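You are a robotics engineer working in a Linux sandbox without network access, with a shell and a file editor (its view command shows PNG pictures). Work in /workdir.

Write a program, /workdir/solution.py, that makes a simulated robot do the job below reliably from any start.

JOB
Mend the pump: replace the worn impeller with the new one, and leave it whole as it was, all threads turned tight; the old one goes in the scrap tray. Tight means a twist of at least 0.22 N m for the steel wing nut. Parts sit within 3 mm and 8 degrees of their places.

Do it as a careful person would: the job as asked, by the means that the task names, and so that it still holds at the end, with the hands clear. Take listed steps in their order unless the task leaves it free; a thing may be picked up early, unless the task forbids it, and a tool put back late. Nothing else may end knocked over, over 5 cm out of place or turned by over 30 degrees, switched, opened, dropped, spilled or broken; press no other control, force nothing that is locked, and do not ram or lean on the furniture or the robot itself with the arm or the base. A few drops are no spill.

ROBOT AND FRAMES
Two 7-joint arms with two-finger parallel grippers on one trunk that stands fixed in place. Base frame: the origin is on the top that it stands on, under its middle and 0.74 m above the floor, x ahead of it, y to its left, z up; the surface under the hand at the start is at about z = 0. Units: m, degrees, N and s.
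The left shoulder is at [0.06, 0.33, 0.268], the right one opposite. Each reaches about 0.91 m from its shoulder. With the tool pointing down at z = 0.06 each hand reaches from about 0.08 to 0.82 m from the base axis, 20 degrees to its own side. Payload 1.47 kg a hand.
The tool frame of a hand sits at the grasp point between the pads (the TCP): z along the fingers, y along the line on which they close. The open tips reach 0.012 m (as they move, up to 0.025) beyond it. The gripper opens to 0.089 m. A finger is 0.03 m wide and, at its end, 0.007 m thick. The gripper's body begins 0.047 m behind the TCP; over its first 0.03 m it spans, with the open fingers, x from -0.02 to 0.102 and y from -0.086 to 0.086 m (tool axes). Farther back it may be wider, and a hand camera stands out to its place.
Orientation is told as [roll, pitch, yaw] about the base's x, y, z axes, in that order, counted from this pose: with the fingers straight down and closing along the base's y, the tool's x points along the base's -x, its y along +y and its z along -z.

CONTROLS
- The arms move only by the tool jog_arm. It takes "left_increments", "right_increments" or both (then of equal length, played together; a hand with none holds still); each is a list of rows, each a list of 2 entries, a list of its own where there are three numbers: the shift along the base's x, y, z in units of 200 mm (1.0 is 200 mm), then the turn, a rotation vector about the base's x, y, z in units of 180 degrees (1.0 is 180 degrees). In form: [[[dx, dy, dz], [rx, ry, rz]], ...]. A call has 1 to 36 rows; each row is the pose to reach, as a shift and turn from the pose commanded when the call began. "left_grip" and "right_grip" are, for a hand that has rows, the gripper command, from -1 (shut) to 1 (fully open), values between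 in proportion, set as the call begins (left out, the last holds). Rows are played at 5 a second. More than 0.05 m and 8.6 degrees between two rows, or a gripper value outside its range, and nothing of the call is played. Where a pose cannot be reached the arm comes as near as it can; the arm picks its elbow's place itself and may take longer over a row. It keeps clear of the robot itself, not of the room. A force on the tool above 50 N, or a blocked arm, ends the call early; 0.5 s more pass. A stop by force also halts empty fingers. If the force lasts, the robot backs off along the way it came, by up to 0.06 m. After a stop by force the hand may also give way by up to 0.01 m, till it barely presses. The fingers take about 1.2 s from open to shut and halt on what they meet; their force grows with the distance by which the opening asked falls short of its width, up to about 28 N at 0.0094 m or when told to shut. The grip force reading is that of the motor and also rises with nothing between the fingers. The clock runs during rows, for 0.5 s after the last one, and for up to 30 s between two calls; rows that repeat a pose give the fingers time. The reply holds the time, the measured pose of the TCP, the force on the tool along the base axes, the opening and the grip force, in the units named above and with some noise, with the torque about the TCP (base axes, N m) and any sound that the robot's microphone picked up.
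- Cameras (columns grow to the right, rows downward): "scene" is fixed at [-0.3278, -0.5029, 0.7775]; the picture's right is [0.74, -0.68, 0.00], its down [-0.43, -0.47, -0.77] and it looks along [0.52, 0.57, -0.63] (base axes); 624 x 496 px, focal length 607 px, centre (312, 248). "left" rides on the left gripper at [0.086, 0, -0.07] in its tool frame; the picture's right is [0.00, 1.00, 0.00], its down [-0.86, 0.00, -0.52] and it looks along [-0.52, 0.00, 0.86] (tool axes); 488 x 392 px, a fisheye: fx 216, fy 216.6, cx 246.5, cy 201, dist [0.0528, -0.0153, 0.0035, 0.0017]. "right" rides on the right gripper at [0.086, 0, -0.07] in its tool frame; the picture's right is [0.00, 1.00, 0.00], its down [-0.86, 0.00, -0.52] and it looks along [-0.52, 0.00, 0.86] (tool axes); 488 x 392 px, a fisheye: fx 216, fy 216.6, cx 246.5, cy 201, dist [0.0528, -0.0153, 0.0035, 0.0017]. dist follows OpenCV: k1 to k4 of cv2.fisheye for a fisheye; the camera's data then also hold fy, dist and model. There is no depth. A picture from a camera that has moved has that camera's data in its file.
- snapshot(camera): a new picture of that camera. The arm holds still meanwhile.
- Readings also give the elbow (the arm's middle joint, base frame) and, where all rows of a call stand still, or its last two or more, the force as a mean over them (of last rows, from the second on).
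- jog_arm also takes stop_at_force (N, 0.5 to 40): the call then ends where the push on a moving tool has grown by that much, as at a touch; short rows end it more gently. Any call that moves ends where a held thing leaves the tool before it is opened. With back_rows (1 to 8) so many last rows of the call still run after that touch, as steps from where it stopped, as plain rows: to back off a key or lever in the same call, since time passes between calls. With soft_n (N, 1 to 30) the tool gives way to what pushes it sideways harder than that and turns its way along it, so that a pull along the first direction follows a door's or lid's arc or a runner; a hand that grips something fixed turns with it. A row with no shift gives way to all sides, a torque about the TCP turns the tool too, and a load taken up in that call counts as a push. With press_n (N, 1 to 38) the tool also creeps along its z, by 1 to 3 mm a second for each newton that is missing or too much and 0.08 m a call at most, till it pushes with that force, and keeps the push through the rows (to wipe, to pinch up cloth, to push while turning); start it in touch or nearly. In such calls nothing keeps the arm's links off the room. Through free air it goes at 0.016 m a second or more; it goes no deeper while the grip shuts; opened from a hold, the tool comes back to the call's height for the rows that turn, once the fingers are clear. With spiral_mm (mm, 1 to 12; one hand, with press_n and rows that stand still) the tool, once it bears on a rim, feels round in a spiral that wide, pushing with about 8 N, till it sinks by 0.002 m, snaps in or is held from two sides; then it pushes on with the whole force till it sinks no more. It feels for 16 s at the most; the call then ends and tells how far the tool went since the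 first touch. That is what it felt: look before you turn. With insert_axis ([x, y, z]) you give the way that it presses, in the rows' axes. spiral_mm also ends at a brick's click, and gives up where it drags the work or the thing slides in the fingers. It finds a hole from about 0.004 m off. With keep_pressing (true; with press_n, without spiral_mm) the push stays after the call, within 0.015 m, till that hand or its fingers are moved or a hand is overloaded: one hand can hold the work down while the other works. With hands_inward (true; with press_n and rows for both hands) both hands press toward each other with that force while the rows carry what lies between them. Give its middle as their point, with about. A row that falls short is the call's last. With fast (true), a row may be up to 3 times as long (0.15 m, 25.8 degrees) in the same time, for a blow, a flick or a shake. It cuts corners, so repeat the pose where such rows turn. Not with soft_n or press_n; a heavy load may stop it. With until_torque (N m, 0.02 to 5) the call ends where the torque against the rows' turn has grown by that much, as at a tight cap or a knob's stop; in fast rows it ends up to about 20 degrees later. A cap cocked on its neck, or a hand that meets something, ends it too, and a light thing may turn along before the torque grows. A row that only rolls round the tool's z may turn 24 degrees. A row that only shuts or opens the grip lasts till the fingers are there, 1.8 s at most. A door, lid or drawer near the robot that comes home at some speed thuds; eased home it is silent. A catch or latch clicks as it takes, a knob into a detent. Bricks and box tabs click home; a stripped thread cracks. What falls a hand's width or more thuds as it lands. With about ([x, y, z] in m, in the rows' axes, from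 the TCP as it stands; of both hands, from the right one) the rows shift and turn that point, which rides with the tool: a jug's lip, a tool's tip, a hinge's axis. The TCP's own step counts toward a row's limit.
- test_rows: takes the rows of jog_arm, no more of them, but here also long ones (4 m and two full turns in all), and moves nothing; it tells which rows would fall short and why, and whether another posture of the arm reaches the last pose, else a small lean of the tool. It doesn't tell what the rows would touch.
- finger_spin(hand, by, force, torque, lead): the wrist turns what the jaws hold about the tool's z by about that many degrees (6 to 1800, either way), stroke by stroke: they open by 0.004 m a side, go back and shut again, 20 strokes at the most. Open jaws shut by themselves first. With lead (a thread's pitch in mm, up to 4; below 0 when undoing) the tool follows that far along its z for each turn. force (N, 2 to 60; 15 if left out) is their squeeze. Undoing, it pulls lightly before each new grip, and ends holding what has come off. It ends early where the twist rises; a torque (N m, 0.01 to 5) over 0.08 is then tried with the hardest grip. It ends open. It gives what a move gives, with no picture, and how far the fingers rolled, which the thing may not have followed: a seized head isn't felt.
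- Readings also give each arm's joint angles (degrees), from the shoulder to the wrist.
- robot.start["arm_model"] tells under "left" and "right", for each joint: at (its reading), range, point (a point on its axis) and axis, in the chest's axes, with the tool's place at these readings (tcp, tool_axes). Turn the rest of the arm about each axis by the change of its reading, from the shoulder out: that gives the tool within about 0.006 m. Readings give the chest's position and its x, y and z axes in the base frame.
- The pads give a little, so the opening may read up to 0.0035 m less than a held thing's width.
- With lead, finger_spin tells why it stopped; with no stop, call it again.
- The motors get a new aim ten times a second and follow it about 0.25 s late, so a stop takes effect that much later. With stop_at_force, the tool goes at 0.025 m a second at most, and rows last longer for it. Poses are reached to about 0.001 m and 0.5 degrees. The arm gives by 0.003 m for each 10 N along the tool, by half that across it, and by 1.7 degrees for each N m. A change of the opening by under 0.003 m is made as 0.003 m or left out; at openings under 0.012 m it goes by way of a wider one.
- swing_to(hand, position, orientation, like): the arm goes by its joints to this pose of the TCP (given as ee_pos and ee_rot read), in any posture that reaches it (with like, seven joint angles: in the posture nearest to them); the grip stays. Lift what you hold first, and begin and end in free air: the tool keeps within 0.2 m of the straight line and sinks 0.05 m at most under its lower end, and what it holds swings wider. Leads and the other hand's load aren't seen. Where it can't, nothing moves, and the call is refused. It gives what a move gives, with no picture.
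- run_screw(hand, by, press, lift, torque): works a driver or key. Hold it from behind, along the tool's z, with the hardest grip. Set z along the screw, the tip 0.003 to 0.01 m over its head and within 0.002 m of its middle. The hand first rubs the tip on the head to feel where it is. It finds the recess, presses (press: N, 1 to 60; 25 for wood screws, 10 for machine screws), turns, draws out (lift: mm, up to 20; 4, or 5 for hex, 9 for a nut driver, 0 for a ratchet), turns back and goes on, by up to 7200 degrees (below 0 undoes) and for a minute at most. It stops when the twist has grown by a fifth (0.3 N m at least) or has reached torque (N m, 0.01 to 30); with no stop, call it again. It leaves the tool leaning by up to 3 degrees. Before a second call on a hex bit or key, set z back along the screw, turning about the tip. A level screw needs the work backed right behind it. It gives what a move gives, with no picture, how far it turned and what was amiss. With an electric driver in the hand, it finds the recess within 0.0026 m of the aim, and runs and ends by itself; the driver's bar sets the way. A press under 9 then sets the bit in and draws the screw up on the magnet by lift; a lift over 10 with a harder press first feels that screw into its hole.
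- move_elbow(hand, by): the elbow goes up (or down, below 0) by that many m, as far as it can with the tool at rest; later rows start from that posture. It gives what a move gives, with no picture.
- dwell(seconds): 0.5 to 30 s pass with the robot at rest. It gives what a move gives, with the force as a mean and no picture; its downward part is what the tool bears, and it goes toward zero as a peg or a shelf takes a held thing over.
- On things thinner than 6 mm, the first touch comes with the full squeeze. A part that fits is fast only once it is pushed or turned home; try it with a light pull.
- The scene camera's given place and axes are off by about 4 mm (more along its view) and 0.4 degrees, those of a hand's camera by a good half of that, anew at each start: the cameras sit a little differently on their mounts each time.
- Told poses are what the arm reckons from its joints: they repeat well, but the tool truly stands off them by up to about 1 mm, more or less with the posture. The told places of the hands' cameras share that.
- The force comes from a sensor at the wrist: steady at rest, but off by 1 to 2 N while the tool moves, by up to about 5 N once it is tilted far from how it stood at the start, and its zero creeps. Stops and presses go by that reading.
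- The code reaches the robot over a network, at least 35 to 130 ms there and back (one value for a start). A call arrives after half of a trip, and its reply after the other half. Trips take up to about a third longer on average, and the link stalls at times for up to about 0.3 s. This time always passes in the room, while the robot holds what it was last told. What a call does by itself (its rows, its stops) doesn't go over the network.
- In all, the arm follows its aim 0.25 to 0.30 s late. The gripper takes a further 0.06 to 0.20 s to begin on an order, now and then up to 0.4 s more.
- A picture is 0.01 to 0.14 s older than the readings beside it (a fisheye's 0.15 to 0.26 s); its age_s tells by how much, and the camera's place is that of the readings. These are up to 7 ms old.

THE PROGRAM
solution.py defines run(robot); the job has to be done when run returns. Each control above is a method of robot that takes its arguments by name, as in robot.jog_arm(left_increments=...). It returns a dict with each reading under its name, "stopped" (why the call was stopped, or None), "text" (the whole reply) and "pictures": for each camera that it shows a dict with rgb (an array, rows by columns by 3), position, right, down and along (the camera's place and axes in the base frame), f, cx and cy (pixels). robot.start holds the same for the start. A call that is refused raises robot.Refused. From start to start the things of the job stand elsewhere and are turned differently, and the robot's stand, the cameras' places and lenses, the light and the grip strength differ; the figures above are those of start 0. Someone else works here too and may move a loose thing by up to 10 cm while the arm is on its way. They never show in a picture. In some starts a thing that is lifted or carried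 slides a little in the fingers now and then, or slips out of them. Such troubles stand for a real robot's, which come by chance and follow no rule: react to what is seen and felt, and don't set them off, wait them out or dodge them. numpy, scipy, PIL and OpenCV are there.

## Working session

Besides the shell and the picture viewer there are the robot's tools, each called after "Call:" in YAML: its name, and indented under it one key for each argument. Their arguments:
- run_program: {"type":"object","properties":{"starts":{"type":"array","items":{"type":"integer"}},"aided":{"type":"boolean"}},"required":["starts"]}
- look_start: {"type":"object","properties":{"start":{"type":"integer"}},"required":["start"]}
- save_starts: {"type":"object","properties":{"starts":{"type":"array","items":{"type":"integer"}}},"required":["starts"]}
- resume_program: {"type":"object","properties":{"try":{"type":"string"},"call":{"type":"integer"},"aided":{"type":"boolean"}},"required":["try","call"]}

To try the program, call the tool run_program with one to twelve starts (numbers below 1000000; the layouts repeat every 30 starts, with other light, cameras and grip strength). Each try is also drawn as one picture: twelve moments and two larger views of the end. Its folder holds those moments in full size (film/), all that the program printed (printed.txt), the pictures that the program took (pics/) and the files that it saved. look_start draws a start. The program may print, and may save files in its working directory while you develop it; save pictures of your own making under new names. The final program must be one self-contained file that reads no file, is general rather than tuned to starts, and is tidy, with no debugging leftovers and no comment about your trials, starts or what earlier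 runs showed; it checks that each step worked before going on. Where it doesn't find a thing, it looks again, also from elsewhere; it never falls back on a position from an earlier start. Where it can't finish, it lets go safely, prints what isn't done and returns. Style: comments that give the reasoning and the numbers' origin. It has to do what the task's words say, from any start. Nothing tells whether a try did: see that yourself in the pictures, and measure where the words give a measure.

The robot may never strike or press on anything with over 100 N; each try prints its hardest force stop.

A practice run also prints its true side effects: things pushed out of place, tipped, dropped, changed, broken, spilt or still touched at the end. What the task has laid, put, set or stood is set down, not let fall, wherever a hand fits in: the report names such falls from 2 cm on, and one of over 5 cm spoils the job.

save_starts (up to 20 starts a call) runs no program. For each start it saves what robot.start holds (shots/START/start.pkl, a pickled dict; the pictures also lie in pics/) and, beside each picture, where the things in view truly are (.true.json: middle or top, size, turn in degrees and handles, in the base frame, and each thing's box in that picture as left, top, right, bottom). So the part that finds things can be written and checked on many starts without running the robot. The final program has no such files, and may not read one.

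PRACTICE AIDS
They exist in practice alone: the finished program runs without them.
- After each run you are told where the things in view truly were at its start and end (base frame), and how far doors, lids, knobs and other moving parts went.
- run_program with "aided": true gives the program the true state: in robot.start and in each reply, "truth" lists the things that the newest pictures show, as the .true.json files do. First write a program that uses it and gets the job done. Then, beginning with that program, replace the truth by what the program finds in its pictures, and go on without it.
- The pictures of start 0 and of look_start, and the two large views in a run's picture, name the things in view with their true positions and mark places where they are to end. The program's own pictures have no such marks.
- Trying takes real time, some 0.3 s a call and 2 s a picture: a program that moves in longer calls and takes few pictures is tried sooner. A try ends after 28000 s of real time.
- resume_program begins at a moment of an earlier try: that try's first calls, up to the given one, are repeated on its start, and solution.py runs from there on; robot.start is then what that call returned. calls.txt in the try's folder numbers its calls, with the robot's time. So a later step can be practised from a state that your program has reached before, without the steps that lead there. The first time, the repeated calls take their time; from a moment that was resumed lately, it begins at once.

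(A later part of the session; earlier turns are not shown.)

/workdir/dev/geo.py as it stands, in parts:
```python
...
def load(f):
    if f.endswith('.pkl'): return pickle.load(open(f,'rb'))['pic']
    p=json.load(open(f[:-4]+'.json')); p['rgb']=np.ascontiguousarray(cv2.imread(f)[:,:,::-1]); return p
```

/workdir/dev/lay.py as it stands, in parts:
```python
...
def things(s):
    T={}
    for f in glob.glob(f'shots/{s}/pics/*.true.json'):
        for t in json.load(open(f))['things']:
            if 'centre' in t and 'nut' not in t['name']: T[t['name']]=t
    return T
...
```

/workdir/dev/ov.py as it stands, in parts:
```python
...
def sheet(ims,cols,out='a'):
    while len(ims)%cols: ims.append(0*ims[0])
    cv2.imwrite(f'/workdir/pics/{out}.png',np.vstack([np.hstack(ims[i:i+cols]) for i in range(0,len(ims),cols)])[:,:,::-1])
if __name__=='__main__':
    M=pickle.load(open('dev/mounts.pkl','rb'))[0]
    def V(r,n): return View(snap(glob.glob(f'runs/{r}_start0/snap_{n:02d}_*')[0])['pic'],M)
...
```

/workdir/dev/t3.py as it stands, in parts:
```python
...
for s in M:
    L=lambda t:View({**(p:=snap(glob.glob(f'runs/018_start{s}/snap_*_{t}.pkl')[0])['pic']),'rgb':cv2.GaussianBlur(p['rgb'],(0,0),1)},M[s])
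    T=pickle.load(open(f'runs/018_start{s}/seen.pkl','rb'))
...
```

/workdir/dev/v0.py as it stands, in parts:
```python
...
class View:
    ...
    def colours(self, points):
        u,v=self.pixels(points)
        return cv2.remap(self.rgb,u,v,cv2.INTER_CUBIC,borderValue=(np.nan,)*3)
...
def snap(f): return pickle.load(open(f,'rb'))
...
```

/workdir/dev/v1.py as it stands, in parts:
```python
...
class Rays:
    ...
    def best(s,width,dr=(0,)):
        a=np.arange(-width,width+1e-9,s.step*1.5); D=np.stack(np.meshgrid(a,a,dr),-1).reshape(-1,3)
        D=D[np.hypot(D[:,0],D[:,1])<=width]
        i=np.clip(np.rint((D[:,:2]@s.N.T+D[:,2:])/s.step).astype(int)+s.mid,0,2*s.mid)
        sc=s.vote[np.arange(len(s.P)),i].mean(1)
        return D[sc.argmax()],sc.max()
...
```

```bash
cd /workdir; df -h . | tail -1; du -sh runs shots; cat > dev/t4.py <<'E'
import sys; sys.path.insert(0,'dev')
from ov import *
M=pickle.load(open('dev/mounts.pkl','rb'))
RES=0.005
X,Y=np.meshgrid(np.arange(0.70,-0.1,-RES),np.arange(0.5,-0.7,-RES),indexing='ij')
G=np.stack([X,Y,0*X],-1)
def tint(rgb):
    l=np.log(np.clip(rgb,0,255)+4); return l[...,0]-l[...,1],l[...,1]-l[...,2],rgb[...,1]
ims=[]
for s in (0,2,3,5,7,11):
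    V=[View(snap(f)['pic'],M[s]) for f in sorted(glob.glob(f'runs/018_start{s}/snap_*'))]
    cnt=0; best=np.zeros(G.shape); bw=np.zeros(X.shape)
    for v in [V[i] for i in (0,1,2,3,7)]:
        v.rgb=cv2.GaussianBlur(v.rgb,(0,0),1.0)
        c=v.colours(G); u,w,g=tint(c)
        wood=(u>0.19)&(u<0.5)&(w>0.24)&(w<0.62)&(w<2.2*u)&(g>10)|(u>0.14)&(u<0.3)&(w>0.15)&(w<1.45*u)&(g>120)
        wood&=((G-v.eye)@v.axes[2]>0.45*np.linalg.norm(G-v.eye,axis=-1))
        cnt=cnt+wood
        wt=np.isfinite(g)*(1+wood)/np.linalg.norm(G-v.eye,axis=-1)
        best[wt>bw]=c[wt>bw]; bw=np.maximum(bw,wt)
    a=(255*(np.clip(best,0,255)/255)**0.7).astype(np.uint8)
    b=np.repeat((np.where(cnt>0,100+cnt*30,0)).astype(np.uint8)[...,None],3,2)
    ims+=[cv2.resize(i,None,fx=1.6,fy=1.6) for i in (a,b)]
sheet(ims,4)
E
python3 dev/t4.py
```

```text
/dev/vda        252G  2.0G   80G   3% /
425M	runs
123M	shots
```

View /workdir/pics/a.png

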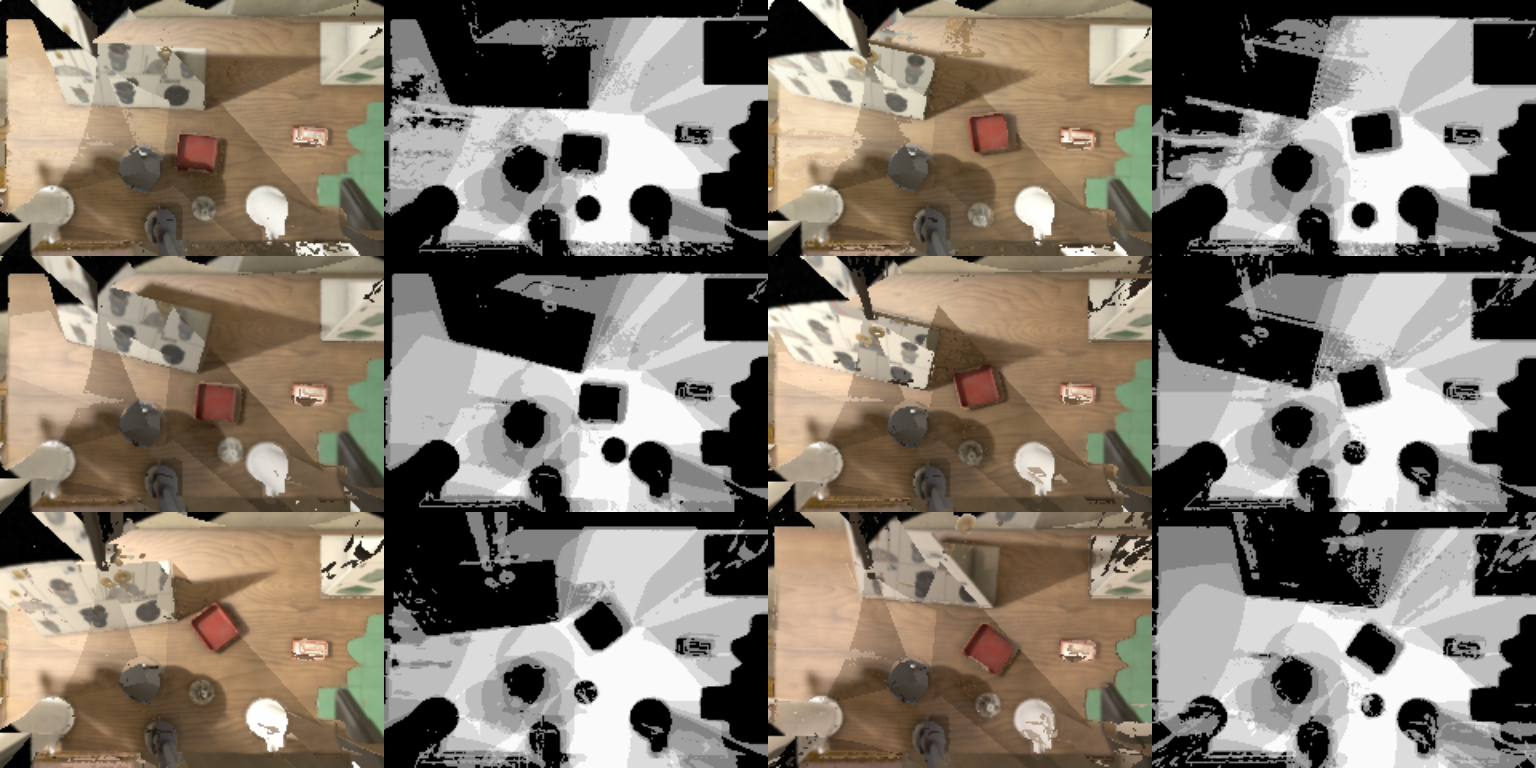

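```bash
cd /workdir; python3 -c "
import pickle,glob
S={}
for f in sorted(glob.glob('runs/0[01]*_start0/snap_*.pkl')):
    for t in pickle.load(open(f,'rb'))['truth'] or []:
        S.setdefault(t['name'],(f,t))
for k,v in S.items(): print(v[0][5:8],v[1])
" | cut -c1-260; grep -h TEXT runs/0*/printed.txt | sed 's/[0-9.-]\+/N/g' | sort | uniq -c | sort -rn | cut -c1-330 | head -30
```

```text
003 {'name': 'pump gasket', 'centre': [0.175, 0.05, 0.101], 'size': [0.112, 0.112, 0.003], 'yaw': -90.0, 'tilt': 0, 'foot_top_z': [0.1, 0.103]}
003 {'name': 'new impeller', 'centre': [0.053, -0.136, 0.013], 'size': [0.076, 0.076, 0.026], 'yaw': 57.0, 'tilt': 0, 'foot_top_z': [0.0, 0.026]}
003 {'name': 'pump housing', 'centre': [0.184, 0.042, 0.129], 'size': [0.142, 0.124, 0.052], 'yaw': -90.0, 'tilt': 0, 'foot_top_z': [0.103, 0.155]}
003 {'name': 'pump strainer', 'centre': [0.175, 0.05, 0.164], 'size': [0.146, 0.146, 0.05], 'yaw': -90.0, 'tilt': 0, 'foot_top_z': [0.139, 0.189]}
003 {'name': 'steel wing nut', 'centre': [0.237, 0.05, 0.177], 'size': [0.035, 0.015, 0.02], 'yaw': -90.0, 'tilt': 0, 'foot_top_z': [0.167, 0.186]}
003 {'name': 'scrap tray', 'top': [0.225, -0.113, 0.004], 'size': [0.116, 0.106], 'yaw': 84.0}
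003 {'name': 'pump leaflet', 'centre': [0.463, 0.07, 0.133], 'size': [0.42, 0.193, 0.265], 'yaw': -92.0, 'tilt': 0, 'foot_top_z': [0.0, 0.265]}
003 {'name': 'pump motor', 'centre': [0.175, 0.05, 0.088], 'size': [0.148, 0.148, 0.175], 'yaw': -90.0, 'tilt': 0, 'foot_top_z': [0.0, 0.175]}
003 {'name': 'slide box', 'centre': [0.28, -0.46, 0.01], 'size': [0.1, 0.054, 0.019], 'yaw': -94.0, 'tilt': 0, 'foot_top_z': [0.0, 0.019]}
008 {'name': 'green mailer left inner wall', 'centre': [0.108, -0.523, 0.002], 'handles': [[0.108, -0.499, 0.002]], 'moves': 'turns', 'axis': [1.0, 0.0, 0.0], 'pivot': [0.108, -0.555, 0.002], 'now': -0.0, 'shut_open': [90.0, 0.0]}
008 {'name': 'green mailer left lid wing', 'centre': [0.274, -0.614, 0.002], 'handles': [[0.284, -0.59, 0.002]], 'moves': 'turns', 'axis': [1.0, 0.0, 0.0], 'pivot': [0.273, -0.638, 0.002], 'now': 0.0, 'shut_open': [90.0, 0.0]}
008 {'name': 'green mailer left wall top', 'centre': [0.108, -0.558, 0.002], 'moves': 'turns', 'axis': [1.0, 0.0, 0.0], 'pivot': [0.108, -0.562, 0.002], 'now': -0.0, 'shut_open': [90.0, 0.0]}
008 {'name': 'green mailer left back ear', 'centre': [0.191, -0.607, 0.002], 'handles': [[0.187, -0.591, 0.002]], 'moves': 'turns', 'axis': [1.0, 0.0, 0.0], 'pivot': [0.193, -0.63, 0.002], 'now': 0.0, 'shut_open': [90.0, 0.0]}
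008 {'name': 'green mailer left outer wall', 'centre': [0.108, -0.594, 0.002], 'moves': 'turns', 'axis': [1.0, 0.0, 0.0], 'pivot': [0.108, -0.627, 0.002], 'now': -0.0, 'shut_open': [90.0, 0.0]}
008 {'name': 'green mailer tuck flap', 'centre': [0.353, -0.71, 0.002], 'handles': [[0.375, -0.71, 0.002]], 'moves': 'turns', 'axis': [0.0, -1.0, 0.0], 'pivot': [0.324, -0.71, 0.002], 'now': -0.0, 'shut_open': [90.0, 0.0]}
008 {'name': 'wear ring', 'centre': [0.175, 0.05, 0.155], 'size': [0.057, 0.057, 0.014], 'yaw': -90.0, 'tilt': 0, 'foot_top_z': [0.148, 0.162]}
008 {'name': 'impeller cap', 'centre': [0.175, 0.05, 0.145], 'size': [0.018, 0.018, 0.012], 'yaw': -90.0, 'tilt': 0, 'foot_top_z': [0.139, 0.151]}
008 {'name': 'mailer leaflet', 'centre': [0.534, -0.71, 0.133], 'size': [0.42, 0.193, 0.265], 'yaw': -90.0, 'tilt': 0, 'foot_top_z': [0.0, 0.265]}
008 {'name': 'worn impeller', 'centre': [0.175, 0.05, 0.125], 'size': [0.076, 0.076, 0.026], 'yaw': -90.0, 'tilt': 0, 'foot_top_z': [0.112, 0.138]}
010 {'name': 'shaft seal', 'centre': [0.175, 0.05, 0.109], 'size': [0.024, 0.024, 0.006], 'yaw': -91.0, 'tilt': 0, 'foot_top_z': [0.106, 0.112]}
016 {'name': 'green mailer', 'centre': [0.108, -0.71, 0.002], 'size': [0.166, 0.103, 0.003], 'yaw': -90.0, 'tilt': 0, 'foot_top_z': [0.0, 0.003]}
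016 {'name': 'green mailer back wall', 'centre': [0.192, -0.71, 0.002], 'moves': 'turns', 'axis': [0.0, -1.0, 0.0], 'pivot': [0.16, -0.71, 0.002], 'now': -0.0, 'shut_open': [90.0, 0.0]}
016 {'name': 'green mailer right back ear', 'centre': [0.191, -0.813, 0.002], 'handles': [[0.187, -0.829, 0.002]], 'moves': 'turns', 'axis': [-1.0, 0.0, 0.0], 'pivot': [0.193, -0.79, 0.002], 'now': 0.0, 'shut_open': [90.0, 0.0]}
016 {'name': 'green mailer right outer wall', 'centre': [0.108, -0.826, 0.002], 'moves': 'turns', 'axis': [-1.0, 0.0, 0.0], 'pivot': [0.108, -0.793, 0.002], 'now': -0.0, 'shut_open': [90.0, 0.0]}
     68    TEXT ['stops so far: N, the hardest at N N']
     38    TEXT ["left joints allow a turn about the tool's z of: [N, N]"]
     14    TEXT ["stopped in row N (right hand): the force on the tool changed by as much as was asked; the commanded pose now lies on the row's line, as far along as the tool got"]
      9    TEXT ['stops so far: N, the hardest at N N', 'stopped in row N (right hand): the torque grew by the amount asked; the commanded pose is now the measured one']
      7    TEXT ['stops so far: N, the hardest at N N', "stopped in row N (right hand): the force on the tool changed by as much as was asked; the commanded pose now lies on the row's line, as far along as the tool got"]
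      6    TEXT ['fingers rolled: N', 'strokes: N']
      6    TEXT ["left joints allow a turn about the tool's z of: [N, N]", "stopped in row N (left hand): the force on the tool changed by as much as was asked; the commanded pose now lies on the row's line, as far along as the tool got"]
      3    TEXT ["stopped in row N (left hand): the force on the tool changed by as much as was asked; the commanded pose now lies on the row's line, as far along as the tool got"]
      1    TEXT ['the right tool went since the first touch: [N, N, N]']
      1    TEXT ['the right tool went since the first touch: [N, N, N]', 'stops so far: N, the hardest at N N']
      1    TEXT ['the right tool went since the first touch: [N, N, N]', 'stopped in row N (right hand): it sank and bears again, or is held from two sides; the commanded pose is now the measured one']
      1    TEXT ['right hand out of reach, approached as far as the arm can: row N']
      1    TEXT ['left hand out of reach, approached as far as the arm can: row N (row N: joint N, N at its end (N is at the shoulder); short by N m and N degrees)', "left joints allow a turn about the tool's z of: [N, N]"]
      1    TEXT ['heard: snap']
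      1    TEXT ['heard: pop']
      1    TEXT ["right joints allow a turn about the tool's z of: [N, N]"]
      1    TEXT ["right hand out of reach, approached as far as the arm can: row N (row N: the arm would meet the robot's body; short by N m and N degrees)"]
```

```bash
mkdir -p /workdir/src; cd /workdir/src; cat > a_head.py <<'E'
"""Mend the pump: take it apart, scrap the worn impeller, build it up again round the new one."""
from dataclasses import dataclass

import cv2
import numpy as np
from scipy import ndimage
from scipy.optimize import least_squares
from scipy.spatial.transform import Rotation

SHOULDER = np.array([0.06, -0.33])
CAMERA_OFFSET = 0.086
FULL_OPENING = 0.089
FINGER_TIP = 0.025
UP = np.array([0.0, 0.0, 1.0])
STUD_CIRCLE = 0.062
STUD_TOP = 0.175
PITCH = 0.001
TIGHT = 0.4
OVER_PUMP = 0.205
OVER_ALL = 0.285
TRAY_FLOOR = 0.004


class Trouble(Exception):
    """A step did not work, and may be tried again."""


class Slipped(Trouble):
    """The part has left the fingers."""


def unit(degrees):
    angle = np.radians(degrees)
    return np.stack([np.cos(angle), np.sin(angle)], -1)


def wrap(degrees, period=360):
    return (degrees + period / 2) % period - period / 2


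def length(vectors):
    return np.linalg.norm(vectors, axis=-1)


def point(xy, z):
    return np.array([xy[0], xy[1], z], float)


@dataclass(eq=False)
class Part:
    name: str
    seat: float
    clear: float
    hold: float
    width: float
    opening: float
    radius: float
    period: float
    stud: int = None
    xy: np.ndarray = None
    foot: float = 0.0
    yaw: float = 0.0
    home_yaw: float = 0.0
    spot: np.ndarray = None
    hand_yaw: float = None
    turned: float = 0.0


E
cat > b_arm.py <<'E'
def attitude(yaw, lean=0.0):
    """Tool axes with the fingers down; a lean takes the wrist toward the camera's side."""
    return Rotation.from_euler('yz', [-lean, yaw], degrees=True).as_matrix() @ np.diag([-1., 1., -1.])


def easy_yaw(xy):
    """The yaw at which the last wrist joint is in the middle of its range."""
    dx, dy = xy[:2] - SHOULDER
    return np.degrees(np.arctan2(dy, dx)) - 180


def backed_off(target, yaw, lean, rise):
    """The place so much higher than target, back along the fingers."""
    along = attitude(yaw, lean)[:, 2]
    return target + along * rise / along[2]


class Arm:
    """The right arm. Moves are reckoned from the measured pose, so errors do not add up."""

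    def __init__(self, robot):
        self.robot = robot
        self.reply = robot.start
        self.lean = 0.0
        self.load = None

    @property
    def pos(self):
        return np.array(self.reply['right_ee_pos'])

    @property
    def yaw(self):
        rough = easy_yaw(self.pos) - self.reply['right_joint angles'][6]
        return rough + wrap(self.reply['right_ee_rot'][2] - rough)

    @property
    def width(self):
        return self.reply['right_grip_width']

    @property
    def force(self):
        return np.array(self.reply['right_wrist_force'])

    def row_to(self, target, yaw, lean):
        now = Rotation.from_euler('xyz', self.reply['right_ee_rot'], degrees=True)
        goal = Rotation.from_euler('yz', [-lean, yaw], degrees=True)
        return target - self.pos, (goal * now.inv()).as_rotvec(degrees=True)

    @staticmethod
    def increments(rows):
        return [[(np.asarray(shift) / 0.2).tolist(), (np.asarray(turn) / 180).tolist()]
                for shift, turn in rows]

    def jog(self, rows, **options):
        self.reply = self.robot.jog_arm(right_increments=self.increments(rows), **options)
        if self.load and self.width < self.load.width - 0.005:
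            part, self.load = self.load, None
            raise Slipped(f'the {part.name} left the fingers')
        return self.reply['stopped']

    def reaches(self, poses):
        rows = self.increments(self.row_to(*pose) for pose in poses)
        return 'every row is in reach' in self.robot.test_rows(right_increments=rows)['text']

    def move(self, target, yaw=None, lean=None):
        start = np.r_[self.pos, self.yaw, self.lean]
        end = np.r_[target, start[3] if yaw is None else yaw, self.lean if lean is None else lean]
        steps = int(max(length((end - start)[:3]) / 0.04, length((end - start)[3:]) / 7.5)) + 1
        way = np.linspace(start, end, steps + 1)[1:]
        for leg in np.array_split(way, (steps + 19) // 20):
            stopped = self.jog([self.row_to(p[:3], *p[3:]) for p in leg])
            self.lean = leg[-1, 4]
            if stopped or length(self.pos - leg[-1, :3]) > 0.012:
                raise Trouble(f'the hand did not get to {np.round(leg[-1, :3], 3)}')

    def settle(self, target, yaw=None, within=0.0004):
        for _ in range(3):
            shift, turn = self.row_to(target, self.yaw if yaw is None else yaw, self.lean)
            if length(shift[:2]) < within and abs(shift[2]) < 2 * within and length(turn) < 0.4:
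                return
            self.jog([(0.7 * shift, 0.7 * turn)])

    def feel(self, shift, force, step=0.004):
        """Move till the push has grown by force; true at a touch."""
        steps = min(int(length(shift) / step) + 1, 36)
        rows = [(shift * (i + 1) / steps, np.zeros(3)) for i in range(steps)]
        return bool(self.jog(rows, stop_at_force=force))

    def lower(self, z, force, step=0.004):
        return self.feel(UP * (z - self.pos[2]), force, step)

    def nudge(self, rise):
        self.jog([(UP * rise, np.zeros(3))] * 2)

    def spiral(self):
        self.jog([(np.zeros(3), np.zeros(3))] * 2, press_n=8, spiral_mm=3, insert_axis=[0, 0, -1])

    def roll(self, degrees, rise=0.0, step=23.0, **options):
        steps = min(int(abs(degrees) / step) + 1, 36)
        rows = [(UP * rise * (i + 1) / steps, UP * degrees * (i + 1) / steps) for i in range(steps)]
        return bool(self.jog(rows, **options))

    def open(self, opening):
        self.load = None
        if abs(self.width - opening) > 0.003:
            self.jog([(np.zeros(3), np.zeros(3))], right_grip=2 * opening / FULL_OPENING - 1)

    def grip(self, part):
        self.jog([(np.zeros(3), np.zeros(3))], right_grip=-1)
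        if abs(self.width - part.width) > 0.003:
            raise Trouble(f'the fingers stopped at {self.width} m, not on the {part.name}')
        self.load = part

    def picture(self):
        self.reply = self.robot.dwell(seconds=0.5)
        return self.robot.snapshot(camera='right')['pictures']['right']


E
cat > c_view.py <<'E'
class View:
    """One picture of the hand's fisheye camera; mount corrects its told place and axes."""

    def __init__(self, picture, mount):
        self.picture = picture
        self.rgb = picture['rgb'].astype(np.float32)
        self.eye, self.axes = self.frame(mount)

    def frame(self, mount):
        axes = np.array([self.picture[key] for key in ('right', 'down', 'along')], float)
        eye = np.array(self.picture['position']) + mount[:3] @ axes
        return eye, Rotation.from_rotvec(mount[3:]).as_matrix() @ axes

    def colours(self, points, blur=0.0):
        """The colours seen at these points; NaN outside the picture."""
        lens, seen = self.picture, (points - self.eye) @ self.axes.T
        aside = length(seen[..., :2]) + 1e-12
        angle = np.arctan2(aside, seen[..., 2])
        scale = angle * np.polyval([*lens['dist'][::-1], 1], angle ** 2) / aside
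        scale[angle > 1.1] = 1e6
        columns = (lens['cx'] + lens['f'] * scale * seen[..., 0]).astype(np.float32)
        rows = (lens['cy'] + lens['fy'] * scale * seen[..., 1]).astype(np.float32)
        rgb = cv2.GaussianBlur(self.rgb, (0, 0), blur) if blur else self.rgb
        return cv2.remap(rgb, columns, rows, cv2.INTER_CUBIC, borderValue=(np.nan,) * 3)


def tint(rgb):
    level = np.log(np.clip(rgb, 0, 255) + 4)
    return level[..., 0] - level[..., 1], level[..., 1] - level[..., 2], rgb[..., 1]


def is_wood(rgb):
    red, yellow, light = tint(rgb)
    plain = (red > 0.20) & (red < 0.5) & (yellow > 0.24) & (yellow < 0.62) & (yellow < 2.2 * red)
    glare = (red > 0.12) & (red < 0.3) & (yellow > 0.13) & (yellow < 1.45 * red) & (light > 120)
    return plain & (light > 10) | glare


def is_red(rgb):
    red, yellow, _ = tint(rgb)
    return (red > 0.6) & (yellow < 0.6)


CELL = 0.005
GRID = np.stack(np.meshgrid(np.arange(-0.06, 0.68, CELL), np.arange(-0.62, 0.42, CELL), indexing='ij'), -1)


def at_height(xy, z):
    return np.concatenate([xy, np.full(xy.shape[:-1] + (1,), z)], -1)


def gap(mask):
    """Each cell's distance from the mask."""
    return ndimage.distance_transform_edt(~mask) * CELL


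def sample(field, xy):
    cell = (np.asarray(xy) - GRID[0, 0]) / CELL
    return ndimage.map_coordinates(field, np.moveaxis(np.atleast_2d(cell), -1, 0), order=1, mode='nearest')


class Table:
    """A plan of the table: where it is bare, and where tall things stand."""

    def __init__(self, views, pump, low_things):
        wood = np.any([is_wood(view.colours(at_height(GRID, 0.0), blur=1.0)) for view in views], 0)
        taken = gap(ndimage.median_filter(~wood, 3)) <= 0.012
        taken = gap(~taken) > 0.012
        self.bare = gap(taken)
        taken &= (GRID[..., 0] > 0.13) & (length(GRID - pump) > 0.11)
        for xy, radius in low_things:
            taken &= length(GRID - xy) > radius
        self.tall = gap(taken & (gap(gap(~taken) > 0.04) < 0.065))

    def hand_room(self, xy, yaw, lean, pump):
        """The least gap between the hand's outline and tall things."""
        ahead, aside, tilt = unit(yaw), unit(yaw + 90), np.sin(np.radians(lean))
        discs = [(xy - 0.15 * tilt * ahead, 0.055), (xy - (CAMERA_OFFSET + 0.16 * tilt) * ahead, 0.025),
                 (xy + 0.055 * aside, 0.03), (xy - 0.055 * aside, 0.03)]
        return np.min([np.minimum(sample(self.tall, centre), length(centre - pump) - 0.085) - radius
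                       for centre, radius in discs], 0)

    def cruise(self, start, end):
        return OVER_PUMP if sample(self.tall, np.linspace(start, end, 30)).min() > 0.115 else OVER_ALL


E
cat > d_job.py <<'E'
class Job:
    def __init__(self, robot):
        self.robot, self.arm = robot, Arm(robot)
        self.mount = np.zeros(6)
        self.table = self.pump = self.tray = None
        self.studs = 0.0
        self.nuts = [Part('wing nut', 0.167, 0.175, 0.0285, 0.0145, 0.042, 0.018, 180, k) for k in range(3)]
        self.strainer = Part('strainer', 0.139, 0.151, 0.057, 0.030, 0.05, 0.073, 120)
        self.ring = Part('wear ring', 0.148, 0.155, 0.028, 0.0564, 0.072, 0.029, 0)
        self.housing = Part('housing', 0.100, 0.175, 0.065, 0.0496, 0.066, 0.088, 360)
        self.cap = Part('impeller cap', 0.139, 0.147, 0.0275, 0.0178, 0.032, 0.009, 0)
        self.worn = Part('worn impeller', 0.112, 0.147, 0.040, 0.0212, 0.036, 0.038, 60)
        self.new = Part('new impeller', 0.112, 0.147, 0.040, 0.0212, 0.036, 0.038, 60)
        self.covers = [self.strainer, self.ring, self.housing, self.cap]

    # ---- getting about

    def travel(self, target, yaw, lean=0.0):
        arm = self.arm
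        hang = arm.load.hold if arm.load else FINGER_TIP
        top = hang + (self.table.cruise(arm.pos[:2], target[:2]) if self.table else OVER_ALL)
        if length(arm.pos[:2] - target[:2]) > 0.02 or abs(yaw - arm.yaw) > 20:
            if arm.pos[2] < top - 0.003:
                arm.move(backed_off(arm.pos, arm.yaw, arm.lean, top - arm.pos[2]))
            if target[2] < top - 0.003:
                arm.move(backed_off(target, yaw, lean, top - target[2]), yaw, lean)
        arm.move(target, yaw, lean)

    def look(self, target, yaw, lean=0.0):
        self.travel(target, yaw, lean)
        return View(self.arm.picture(), self.mount)

    def place_on_pump(self, part):
        if part.stud is None:
            return self.pump
        return self.pump + STUD_CIRCLE * unit(self.studs + 120 * part.stud)

    def hand_pose(self, xy, z, wanted, period=0, leans=(0, 12, 20)):
        """A yaw and lean at which the hand can work at this place."""
        turns = (0, -180, 180) if period else (0, -20, 20, -40, 40, -60, 60, -90, 90)
        poses = [(wanted + turn, lean) for lean in leans for turn in turns
                 if abs(wanted + turn - easy_yaw(xy)) < 125]
        poses.sort(key=lambda pose: -min(self.table.hand_room(xy, *pose, self.pump)[0], 0))
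        for yaw, lean in poses:
            way = [backed_off(point(xy, z), yaw, lean, rise) for rise in (OVER_PUMP, 0.1, 0)]
            if self.arm.reaches([(place, yaw, lean) for place in way]):
                return yaw, lean
        raise Trouble(f'the hand cannot reach {np.round(xy, 3)}')

    # ---- planning

    def plan_spots(self, parts):
        taken = []
        cells = GRID[::2, ::2].reshape(-1, 2)
        cells = cells[(length(cells - SHOULDER) > 0.24) & (length(cells - SHOULDER) < 0.66)]
        middle = np.array([(easy_yaw(cell) + easy_yaw(self.pump)) / 2 for cell in cells])
        for part in sorted(parts, key=lambda part: -part.radius):
            room = max(part.radius, part.opening / 2 + 0.02)
            spare = sample(self.table.bare, cells) - room
            for xy, other_radius, other_room in taken:
                spare = np.minimum(spare, length(cells - xy) - max(room + other_radius, other_room + part.radius))
            options = []
            for turn in (0, -30, 30, -60, 60):
                margin = np.minimum(spare, self.table.hand_room(cells, middle + turn, 0, self.pump))
                cost = (length(cells - self.pump) + 0.0003 * abs(turn)
                        - 8 * np.minimum(margin, 0.02) - 100 * np.minimum(margin - 0.008, 0))
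                best = cost.argmin()
                options.append((cost[best], margin[best], cells[best], middle[best] + turn))
            _, margin, part.spot, part.hand_yaw = min(options, key=lambda option: option[0])
            if margin < -0.005:
                raise Trouble(f'there is no room to lay the {part.name} down')
            taken.append((part.spot, part.radius, room))

    # ---- handling

    def grasp(self, part, yaw):
        arm, target = self.arm, point(part.xy, part.foot + part.hold)
        arm.open(part.opening)
        above = backed_off(target, yaw, arm.lean, 0.045)
        self.travel(above, yaw, arm.lean)
        if arm.feel(target - arm.pos, 5, step=0.005):
            arm.move(above)
            raise Trouble(f'the fingers met something on their way to the {part.name}')
        arm.settle(target, yaw)
        arm.grip(part)

    def let_go(self, part):
        arm = self.arm
        arm.open(part.opening)
        arm.move(backed_off(arm.pos, arm.yaw, arm.lean, 0.045))

    def set_down(self, part, xy, floor, yaw):
        arm, z = self.arm, floor + part.hold
        before = arm.yaw
        self.travel(point(xy, z + 0.065), yaw, arm.lean)
        if arm.lower(z + 0.012, 4, step=0.006) and arm.pos[2] > z + 0.016:
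            arm.move(point(xy, z + 0.065))
            raise Trouble(f'something lies where the {part.name} was to go')
        arm.lower(z - 0.005, 2.5, step=0.002)
        part.xy, part.foot, part.yaw = arm.pos[:2], floor, part.yaw + arm.yaw - before
        self.let_go(part)

    def stroke(self, nut, sense, most=360, step=23.0, torque=1.0):
        """Take the nut afresh and turn it as far as the wrist goes with ease; sense 1 undoes it."""
        arm = self.arm
        middle = easy_yaw(nut.xy)
        start = middle - 35 * sense
        start += wrap(nut.yaw - start, 180)
        target = point(nut.xy, nut.foot + nut.hold)
        if length(arm.pos - target) > 0.01:
            self.grasp(nut, start)
        else:
            arm.open(nut.opening)
            arm.roll(start - arm.yaw)
            arm.settle(target, within=0.0008)
            arm.grip(nut)
        return self.turn(nut, sense * min(most, abs(middle + 90 * sense - start)), step, torque)

    def turn(self, nut, degrees, step=23.0, torque=1.0):
        arm = self.arm
        before = arm.yaw
        resisted = arm.roll(degrees, PITCH * degrees / 360, step, until_torque=torque)
        turned = arm.yaw - before
        nut.turned += turned
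        nut.foot += PITCH * turned / 360
        nut.yaw = arm.yaw - 9 * np.sign(degrees) * resisted
        return resisted

    def is_fast(self):
        z = self.arm.pos[2]
        fast = self.arm.feel(UP * 0.003, 3, step=0.0015)
        if fast:
            self.arm.nudge(z - self.arm.pos[2])
        return fast

    def unscrew(self, nut):
        while nut.turned < 9 * 360:
            if self.stroke(nut, 1):
                raise Trouble('a wing nut will not turn')
            if nut.turned > 4.5 * 360 and not self.is_fast():
                return
        raise Trouble('a wing nut does not come off')

    def take_off(self, part):
        arm, lean = self.arm, 0.0
        if part is self.worn:
            part.hand_yaw, lean = self.hand_pose(self.tray, TRAY_FLOOR + part.hold, easy_yaw(self.tray))
        self.find_on_pump(part, part.hand_yaw, lean)
        if part.stud is None:
            self.grasp(part, part.hand_yaw)
        else:
            self.unscrew(part)
        if arm.feel(UP * (part.clear + part.hold + 0.008 - arm.pos[2]), 20, step=0.005):
            raise Trouble(f'the {part.name} sticks')
        if part is self.worn:
            self.find_tray()
            self.set_down(part, self.tray, TRAY_FLOOR, part.hand_yaw)
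        else:
            self.set_down(part, part.spot, 0.0, part.hand_yaw)
        self.find_loose(part)

    def sink(self, part, rest):
        """Lower the held part till its foot is at rest; where it bears on a rim, feel for the hole."""
        arm, z = self.arm, rest + part.hold
        for _ in range(3):
            arm.lower(z - 0.004, 4, step=0.003)
            if arm.pos[2] < z + (0.0025 if part.stud is None else 0.0012):
                return True
            arm.spiral()
        return False

    def click_home(self):
        arm = self.arm
        idle = arm.force[2]
        for _ in range(12):
            arm.nudge(-0.001)
            if 'snap' in arm.reply['text']:
                arm.nudge(0.003)
                return True
            if arm.force[2] - idle > 25:
                break
        return False

    def start_thread(self, nut):
        arm = self.arm
        nut.foot, nut.turned = arm.pos[2] - nut.hold, 0.0
        arm.nudge(-0.0005)
        return not self.turn(nut, -220, torque=0.15) and self.is_fast()

    def put_on(self, part):
        arm = self.arm
        self.grasp(part, self.find_loose(part))
        if part.stud is not None:
            yaw = easy_yaw(self.place_on_pump(part)) + 110
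        else:
            yaw = arm.yaw + wrap(part.home_yaw - part.yaw, part.period) if part.period else arm.yaw
        self.check_pump(part, yaw if part.stud is None else arm.yaw)
        part.xy = self.place_on_pump(part)
        above = point(part.xy, part.clear + part.hold + 0.008)
        self.travel(above, yaw, arm.lean)
        arm.settle(above, yaw)
        seated = self.sink(part, part.seat if part.stud is None else STUD_TOP - 0.0022)
        if part.stud is not None:
            seated = self.start_thread(part)
        elif seated and part is self.cap:
            seated = self.click_home()
        if not seated:
            raise Trouble(f'the {part.name} does not go on')
        if part.stud is not None:
            while part.turned > -5 * 360 + 20:
                if self.stroke(part, -1, most=5 * 360 + part.turned, torque=0.15):
                    break
        else:
            part.foot, part.yaw = part.seat, part.home_yaw
        self.let_go(part)
        self.find_on_pump(part, easy_yaw(self.pump), 0.0)

    def tighten(self):
        for torque, step in ((0.1, 8), (0.25, 5), (TIGHT, 4), (TIGHT, 4)):
            for nut in self.nuts:
                for _ in range(8):
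                    if self.stroke(nut, -1, 36 * step - 1, step, torque):
                        break
                else:
                    raise Trouble('a wing nut does not get tight')
                self.let_go(nut)
            self.find_on_pump(self.strainer, easy_yaw(self.pump), 0.0)

    def clear_left_arm(self):
        shift = np.array([0.3, 0.5, 0.38]) - self.robot.start['left_ee_pos']
        steps = int(length(shift) / 0.04) + 1
        rows = [(shift * (i + 1) / steps, np.zeros(3)) for i in range(steps)]
        self.robot.jog_arm(left_increments=Arm.increments(rows))

    def mend(self):
        self.clear_left_arm()
        self.survey()
        self.plan_spots(self.nuts + self.covers)
        for part in self.nuts + self.covers + [self.worn]:
            self.take_off(part)
        self.new.home_yaw = self.worn.home_yaw
        for part in [self.new] + self.covers[::-1] + self.nuts:
            self.put_on(part)
        self.tighten()
        self.travel(np.array([0.3, -0.25, 0.35]), -140)


E
cat > ../dev/harness.py <<'E'
import pickle, time, traceback
class Logged:
    def __init__(s, robot):
        s._r = robot; s.start = robot.start; s.Refused = robot.Refused; s.log = []; s.tag = ''; s.t0 = time.time()
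        s.truth = robot.start.get('truth'); s.time = 0
    def note(s, *a):
        print('%d/%.0fs/%.0f' % (len(s.log), s.time, time.time() - s.t0), *a, flush=True)
    def save(s):
        pickle.dump(s.log, open('log.pkl', 'wb'))
    def __getattr__(s, name):
        def call(**k):
            o = getattr(s._r, name)(**k)
            e = {a: b for a, b in o.items() if a not in ('pictures', 'text') and not a.startswith(('left', 'chest'))}
            e['text'] = [l for l in o['text'].split('\n') if not l.startswith(('left_', 'right_', 'time', 'chest', 'left joints allow', 'right joints allow', 'stops so far'))]
            e['call'] = name; e['tag'] = s.tag
            e['args'] = {a: (b if 'increments' not in a else (len(b), b[-1])) for a, b in k.items()}
            if name == 'snapshot':
                p = dict(o['pictures'][k['camera']]); p['rgb'] = cv2.imencode('.png', p['rgb'])[1]; e['pic'] = p
            if o.get('truth') is not None:
                s.truth = o['truth']; e['truth'] = [t for t in o['truth'] if 'mailer' not in t['name']]
            s.time = o.get('time', s.time)
            s.log.append(e)
            return o
        return call
E
cat > ../dev/aided.py <<'E'
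NAMES = {'wing nut': 'steel wing nut', 'strainer': 'pump strainer', 'housing': 'pump housing'}
class Aided(Job):
    def true(s, name):
        out = []
        for t in s.robot.truth or []:
            if t['name'] == NAMES.get(name, name) and 'centre' in t:
                xy = np.array(t['centre'][:2])
                if name == 'housing': xy = xy - 0.0085 * unit(t['yaw'] + 90) - 0.0085 * unit(t['yaw'])
                out.append((xy, t['foot_top_z'][0], t['yaw'], t['tilt']))
        return out
    def survey(s):
        s.robot.tag = 'survey'
        V = []; seen = {}
        def look(*a):
            V.append(s.look(*a))
            for n in ('strainer', 'scrap tray', 'new impeller'):
                if s.true(n): seen[n] = s.true(n)[0]
        look(np.array([0.42, -0.33, 0.33]), -180)
        look(np.array([0.2, -0.12, 0.33]), -125)
        look(np.array([0.25, 0.2, 0.33]), -110)
        s.pump = seen['strainer'][0]; y = easy_yaw(s.pump); s.robot.tag = 'calib'
        for z, d in ((0.33, 90), (0.27, 90), (0.27, 0), (0.27, -90), (0.33, -90)): look(point(s.pump, z), y + d)
        s.tray = seen['scrap tray'][0]; s.new.xy, _, s.new.yaw, _ = seen['new impeller']
        s.table = Table(V, s.pump, [(s.tray, 0.1), (s.new.xy, 0.055)])
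        for p in s.nuts + s.covers + [s.worn]: p.foot = p.seat; p.yaw = p.home_yaw = -90
    def plan_spots(s, parts):
        super().plan_spots(parts)
        s.robot.note('spots', [(p.name[:4], *np.round(p.spot, 2).tolist(), round(p.hand_yaw)) for p in parts])
    def pump_truth(s):
        t = s.true('pump motor') or s.true('strainer')
        if t and length(t[0][0] - s.pump) < 0.12:
            if length(t[0][0] - s.pump) > 0.0015: s.robot.note('PUMP MOVED', t[0])
            s.pump = t[0][0]
    def find_on_pump(s, part, yaw, lean):
        s.robot.tag = 'onpump ' + part.name
        s.look(point(s.pump, 0.27 if part in s.nuts + [s.strainer] else 0.24), yaw, lean)
        s.pump_truth(); part.xy = s.place_on_pump(part)
        t = [t for t in s.true(part.name) if length(t[0] - part.xy) < 0.01]
        if not t or abs(t[0][1] - part.foot) > 0.004: s.robot.note('NOT ON PUMP', part.name, s.true(part.name))
    def check_pump(s, part, yaw):
        s.robot.tag = 'held ' + part.name
        s.arm.move(backed_off(s.arm.pos, s.arm.yaw, s.arm.lean, 0.07)); s.arm.picture()
        s.robot.tag = 'heldpump ' + part.name
        s.look(point(s.pump + (part.radius + 0.01) * unit(yaw), OVER_PUMP + 0.02 + part.hold), yaw, s.arm.lean)
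        s.pump_truth()
    def find_tray(s):
        s.robot.tag = 'tray'; yaw = s.worn.hand_yaw
        s.look(point(s.tray, 0.245), yaw, s.arm.lean)
        t = s.true('scrap tray')[0]
        if length(t[0] - s.tray) > 0.003: s.robot.note('TRAY MOVED', s.tray, t)
        s.tray = t[0]
    def find_loose(s, part):
        for i in range(4):
            s.robot.tag = 'loose ' + part.name
            wanted = easy_yaw(part.xy) if part.hand_yaw is None else part.hand_yaw
            if part.stud is not None: wanted += wrap(part.yaw - wanted, 180)
            yaw, lean = s.hand_pose(part.xy, part.foot + part.hold, wanted, part.stud is not None)
            s.arm.open(part.opening)
            s.look(backed_off(point(part.xy, part.foot + part.hold), yaw, lean, 0.05 + part.radius), yaw, lean)
            others = [n.xy for n in s.nuts if n is not part and part.stud is not None and n.xy is not None]
            def mine(): return sorted([t for t in s.true(part.name) if all(length(t[0] - o) > 0.004 for o in others)], key=lambda t: length(t[0] - part.xy))
            for pose in (((0.42, -0.33, 0.33), -180), ((0.2, -0.12, 0.33), -125), ((0.25, 0.2, 0.33), -110)):
                if mine(): break
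                s.robot.tag = 'search ' + part.name; s.look(np.array(pose[0]), pose[1])
            if not mine(): raise RuntimeError('gone ' + part.name)
            t = mine()[0]; d = length(t[0] - part.xy); dy = wrap(t[2] - part.yaw, part.period or 360)
            if d > 0.002 or t[3] > 2 or abs(dy) > 3: s.robot.note('FOUND', part.name, 'expected', part.xy.round(3), round(part.yaw), 'true', t, 'lean', lean)
            if t[3] > 10: raise RuntimeError('tipped ' + part.name)
            part.xy = t[0]; part.foot = t[1] if t[1] > 0.002 else 0.0
            if abs(dy) > 1: part.yaw = t[2]
            if d < 0.01 and (part.stud is None or abs(dy) < 25):
                return yaw + (wrap(part.yaw - yaw, 180) if part.stud is not None else 0)
    def again(s, step, part):
        for i in range(4):
            s.robot.note(step.__name__, part.name); s.robot.save()
            try: return step(part)
            except Trouble as e:
                s.robot.note('TROUBLE', e, s.arm.pos, s.robot.log[-1]['text'], s.true(part.name))
                s.robot.tag = 'trouble ' + part.name
                s.arm.picture(); s.robot.snapshot(camera='scene'); s.robot.note('  then', s.true(part.name))
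                if s.arm.load:
                    s.arm.feel(UP * 0.04, 15)
                    s.set_down(part, part.spot if part.spot is not None else s.new_spot, 0.0, part.hand_yaw or s.arm.yaw)
                    if step.__name__ == 'take_off': return
                    continue
                s.arm.open(part.opening); s.arm.move(backed_off(s.arm.pos, s.arm.yaw, s.arm.lean, 0.05))
                xy = s.arm.pos[:2]
                s.look(point(xy, 0.3), s.arm.yaw, s.arm.lean); s.robot.note('  then', s.true(part.name))
                t = sorted(s.true(part.name), key=lambda t: length(t[0] - xy))
                if step.__name__ == 'take_off' and t and length(t[0][0] - s.place_on_pump(part)) > 0.004:
                    part.xy, part.foot, part.yaw = t[0][:3]
                    s.grasp(part, s.find_loose(part))
                    if part is s.worn: s.find_tray(); s.set_down(part, s.tray, TRAY_FLOOR, part.hand_yaw)
                    else: s.set_down(part, part.spot, 0.0, part.hand_yaw)
                    return
                if t: part.xy, part.foot, part.yaw = t[0][:3]
        raise RuntimeError('gave up')
    def take_off(s, part): s.again(super().take_off, part)
    def put_on(s, part):
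        if part is s.new: s.new_spot = part.xy
        s.again(super().put_on, part)
    def tighten(s):
        s.robot.note('tighten'); s.robot.save(); super().tighten()
def run(robot):
    L = Logged(robot)
    try: Aided(L).mend(); L.note('DONE')
    except Exception: L.note('FAIL', traceback.format_exc()[-500:])
    L.save()
E
cd /workdir; cat src/[a-d]_*.py dev/harness.py dev/aided.py > solution.py
cat > dev/t5.py <<'E'
import sys,glob,pickle; sys.path[:0]=['.','dev']
from solution import *
import ov
M=pickle.load(open('dev/mounts.pkl','rb'))
ims=[]
class R: start=None
for s in (0,1,2,3,4,5,6,7,8,10,11):
    V=[View(pickle.load(open(f,'rb'))['pic'],M[s]) for f in sorted(glob.glob(f'runs/018_start{s}/snap_*'))][:8]
    seen=pickle.load(open(f'runs/018_start{s}/seen.pkl','rb'))
    J=Job(R); J.pump=np.array([0.175,0.05]); c=lambda n:np.array(seen[n]['centre'][:2])
    J.table=Table(V,J.pump,[(c('scrap tray'),0.1),(c('new impeller'),0.055)])
    J.plan_spots(J.nuts+J.covers)
    im=np.zeros(GRID.shape[:2]+(3,),np.uint8)+200; im[J.table.bare==0]=(90,90,90); im[J.table.tall==0]=(150,0,0)
    k=1.8; im=cv2.resize(im,None,fx=k,fy=k,interpolation=0)
    px=lambda p:tuple(((p-GRID[0,0])/CELL*k).astype(int)[::-1].tolist())
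    for p in J.nuts+J.covers:
        cv2.circle(im,px(p.spot),int(p.radius/CELL*k),(0,0,255),1); cv2.line(im,px(p.spot),px(p.spot-0.1*unit(p.hand_yaw)),(0,150,0),1)
    ims.append(np.ascontiguousarray(im[::-1,::-1]))
ov.sheet(ims,4)
E
time python3 dev/t5.py
```

```text
real	0m3.687s
user	0m3.298s
sys	0m0.298s
```

View /workdir/pics/a.png

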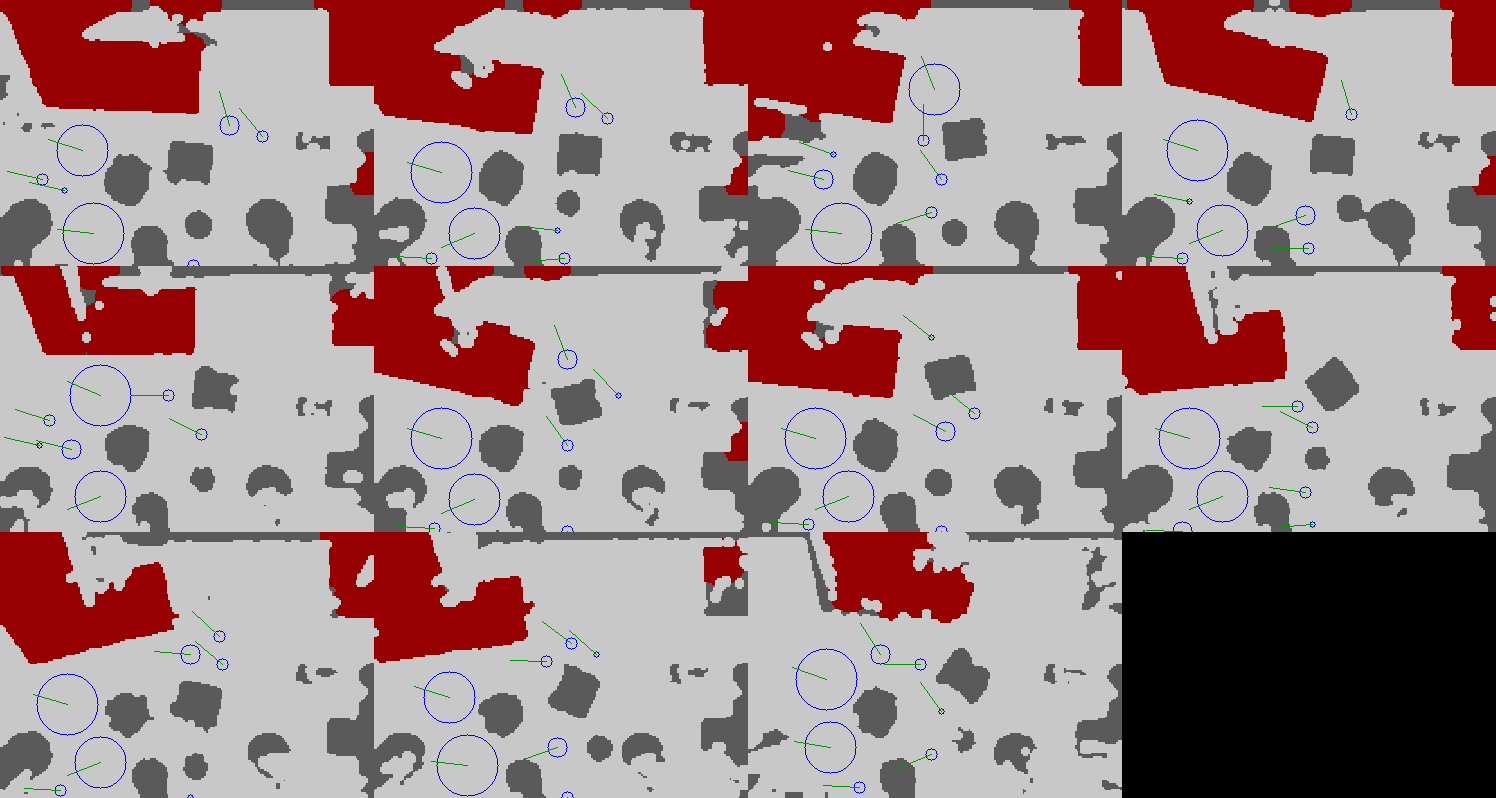

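```bash
cd /workdir; cat > dev/t6.py <<'E'
import sys,glob,pickle; sys.path[:0]=['.','dev']
from solution import *
import ov
M=pickle.load(open('dev/mounts.pkl','rb'))
ims=[]
for s in (2,7,11):
    V=[View(pickle.load(open(f,'rb'))['pic'],M[s]) for f in sorted(glob.glob(f'runs/018_start{s}/snap_*'))][:8]
    for v in [V[i] for i in (0,1,2,3)]:
        c=v.colours(at_height(GRID,0.),blur=1.0); u,w,g=tint(c); m=is_wood(c)
        ru,rw=np.median(u[m]),np.median(w[m]); print(s,ru,rw)
        d=np.nan_to_num((u-ru+w-rw)/2,nan=-1)
        im=np.zeros(c.shape,np.uint8)
        for lo,col in ((-0.3,(0,0,120)),(-0.2,(0,0,255)),(-0.16,(0,200,255)),(-0.12,(0,200,0)),(-0.08,(255,255,0)),(-0.04,(255,160,0)),(0.12,(255,0,0))): im[d>lo]=col
        ims.append(np.ascontiguousarray(cv2.resize(im,None,fx=1.8,fy=1.8,interpolation=0)[::-1,::-1]))
ov.sheet(ims,4)
E
python3 dev/t6.py
```

```text
2 0.26259017 0.39777803
2 0.2863593 0.44684362
2 0.2910514 0.46027136
2 0.28657532 0.45364857
7 0.30034304 0.39763212
7 0.3247819 0.45013428
7 0.3255961 0.4567485
7 0.32513666 0.45470905
11 0.31723905 0.3465066
11 0.34766626 0.4216709
11 0.3434496 0.41531944
11 0.32222152 0.3623395
```

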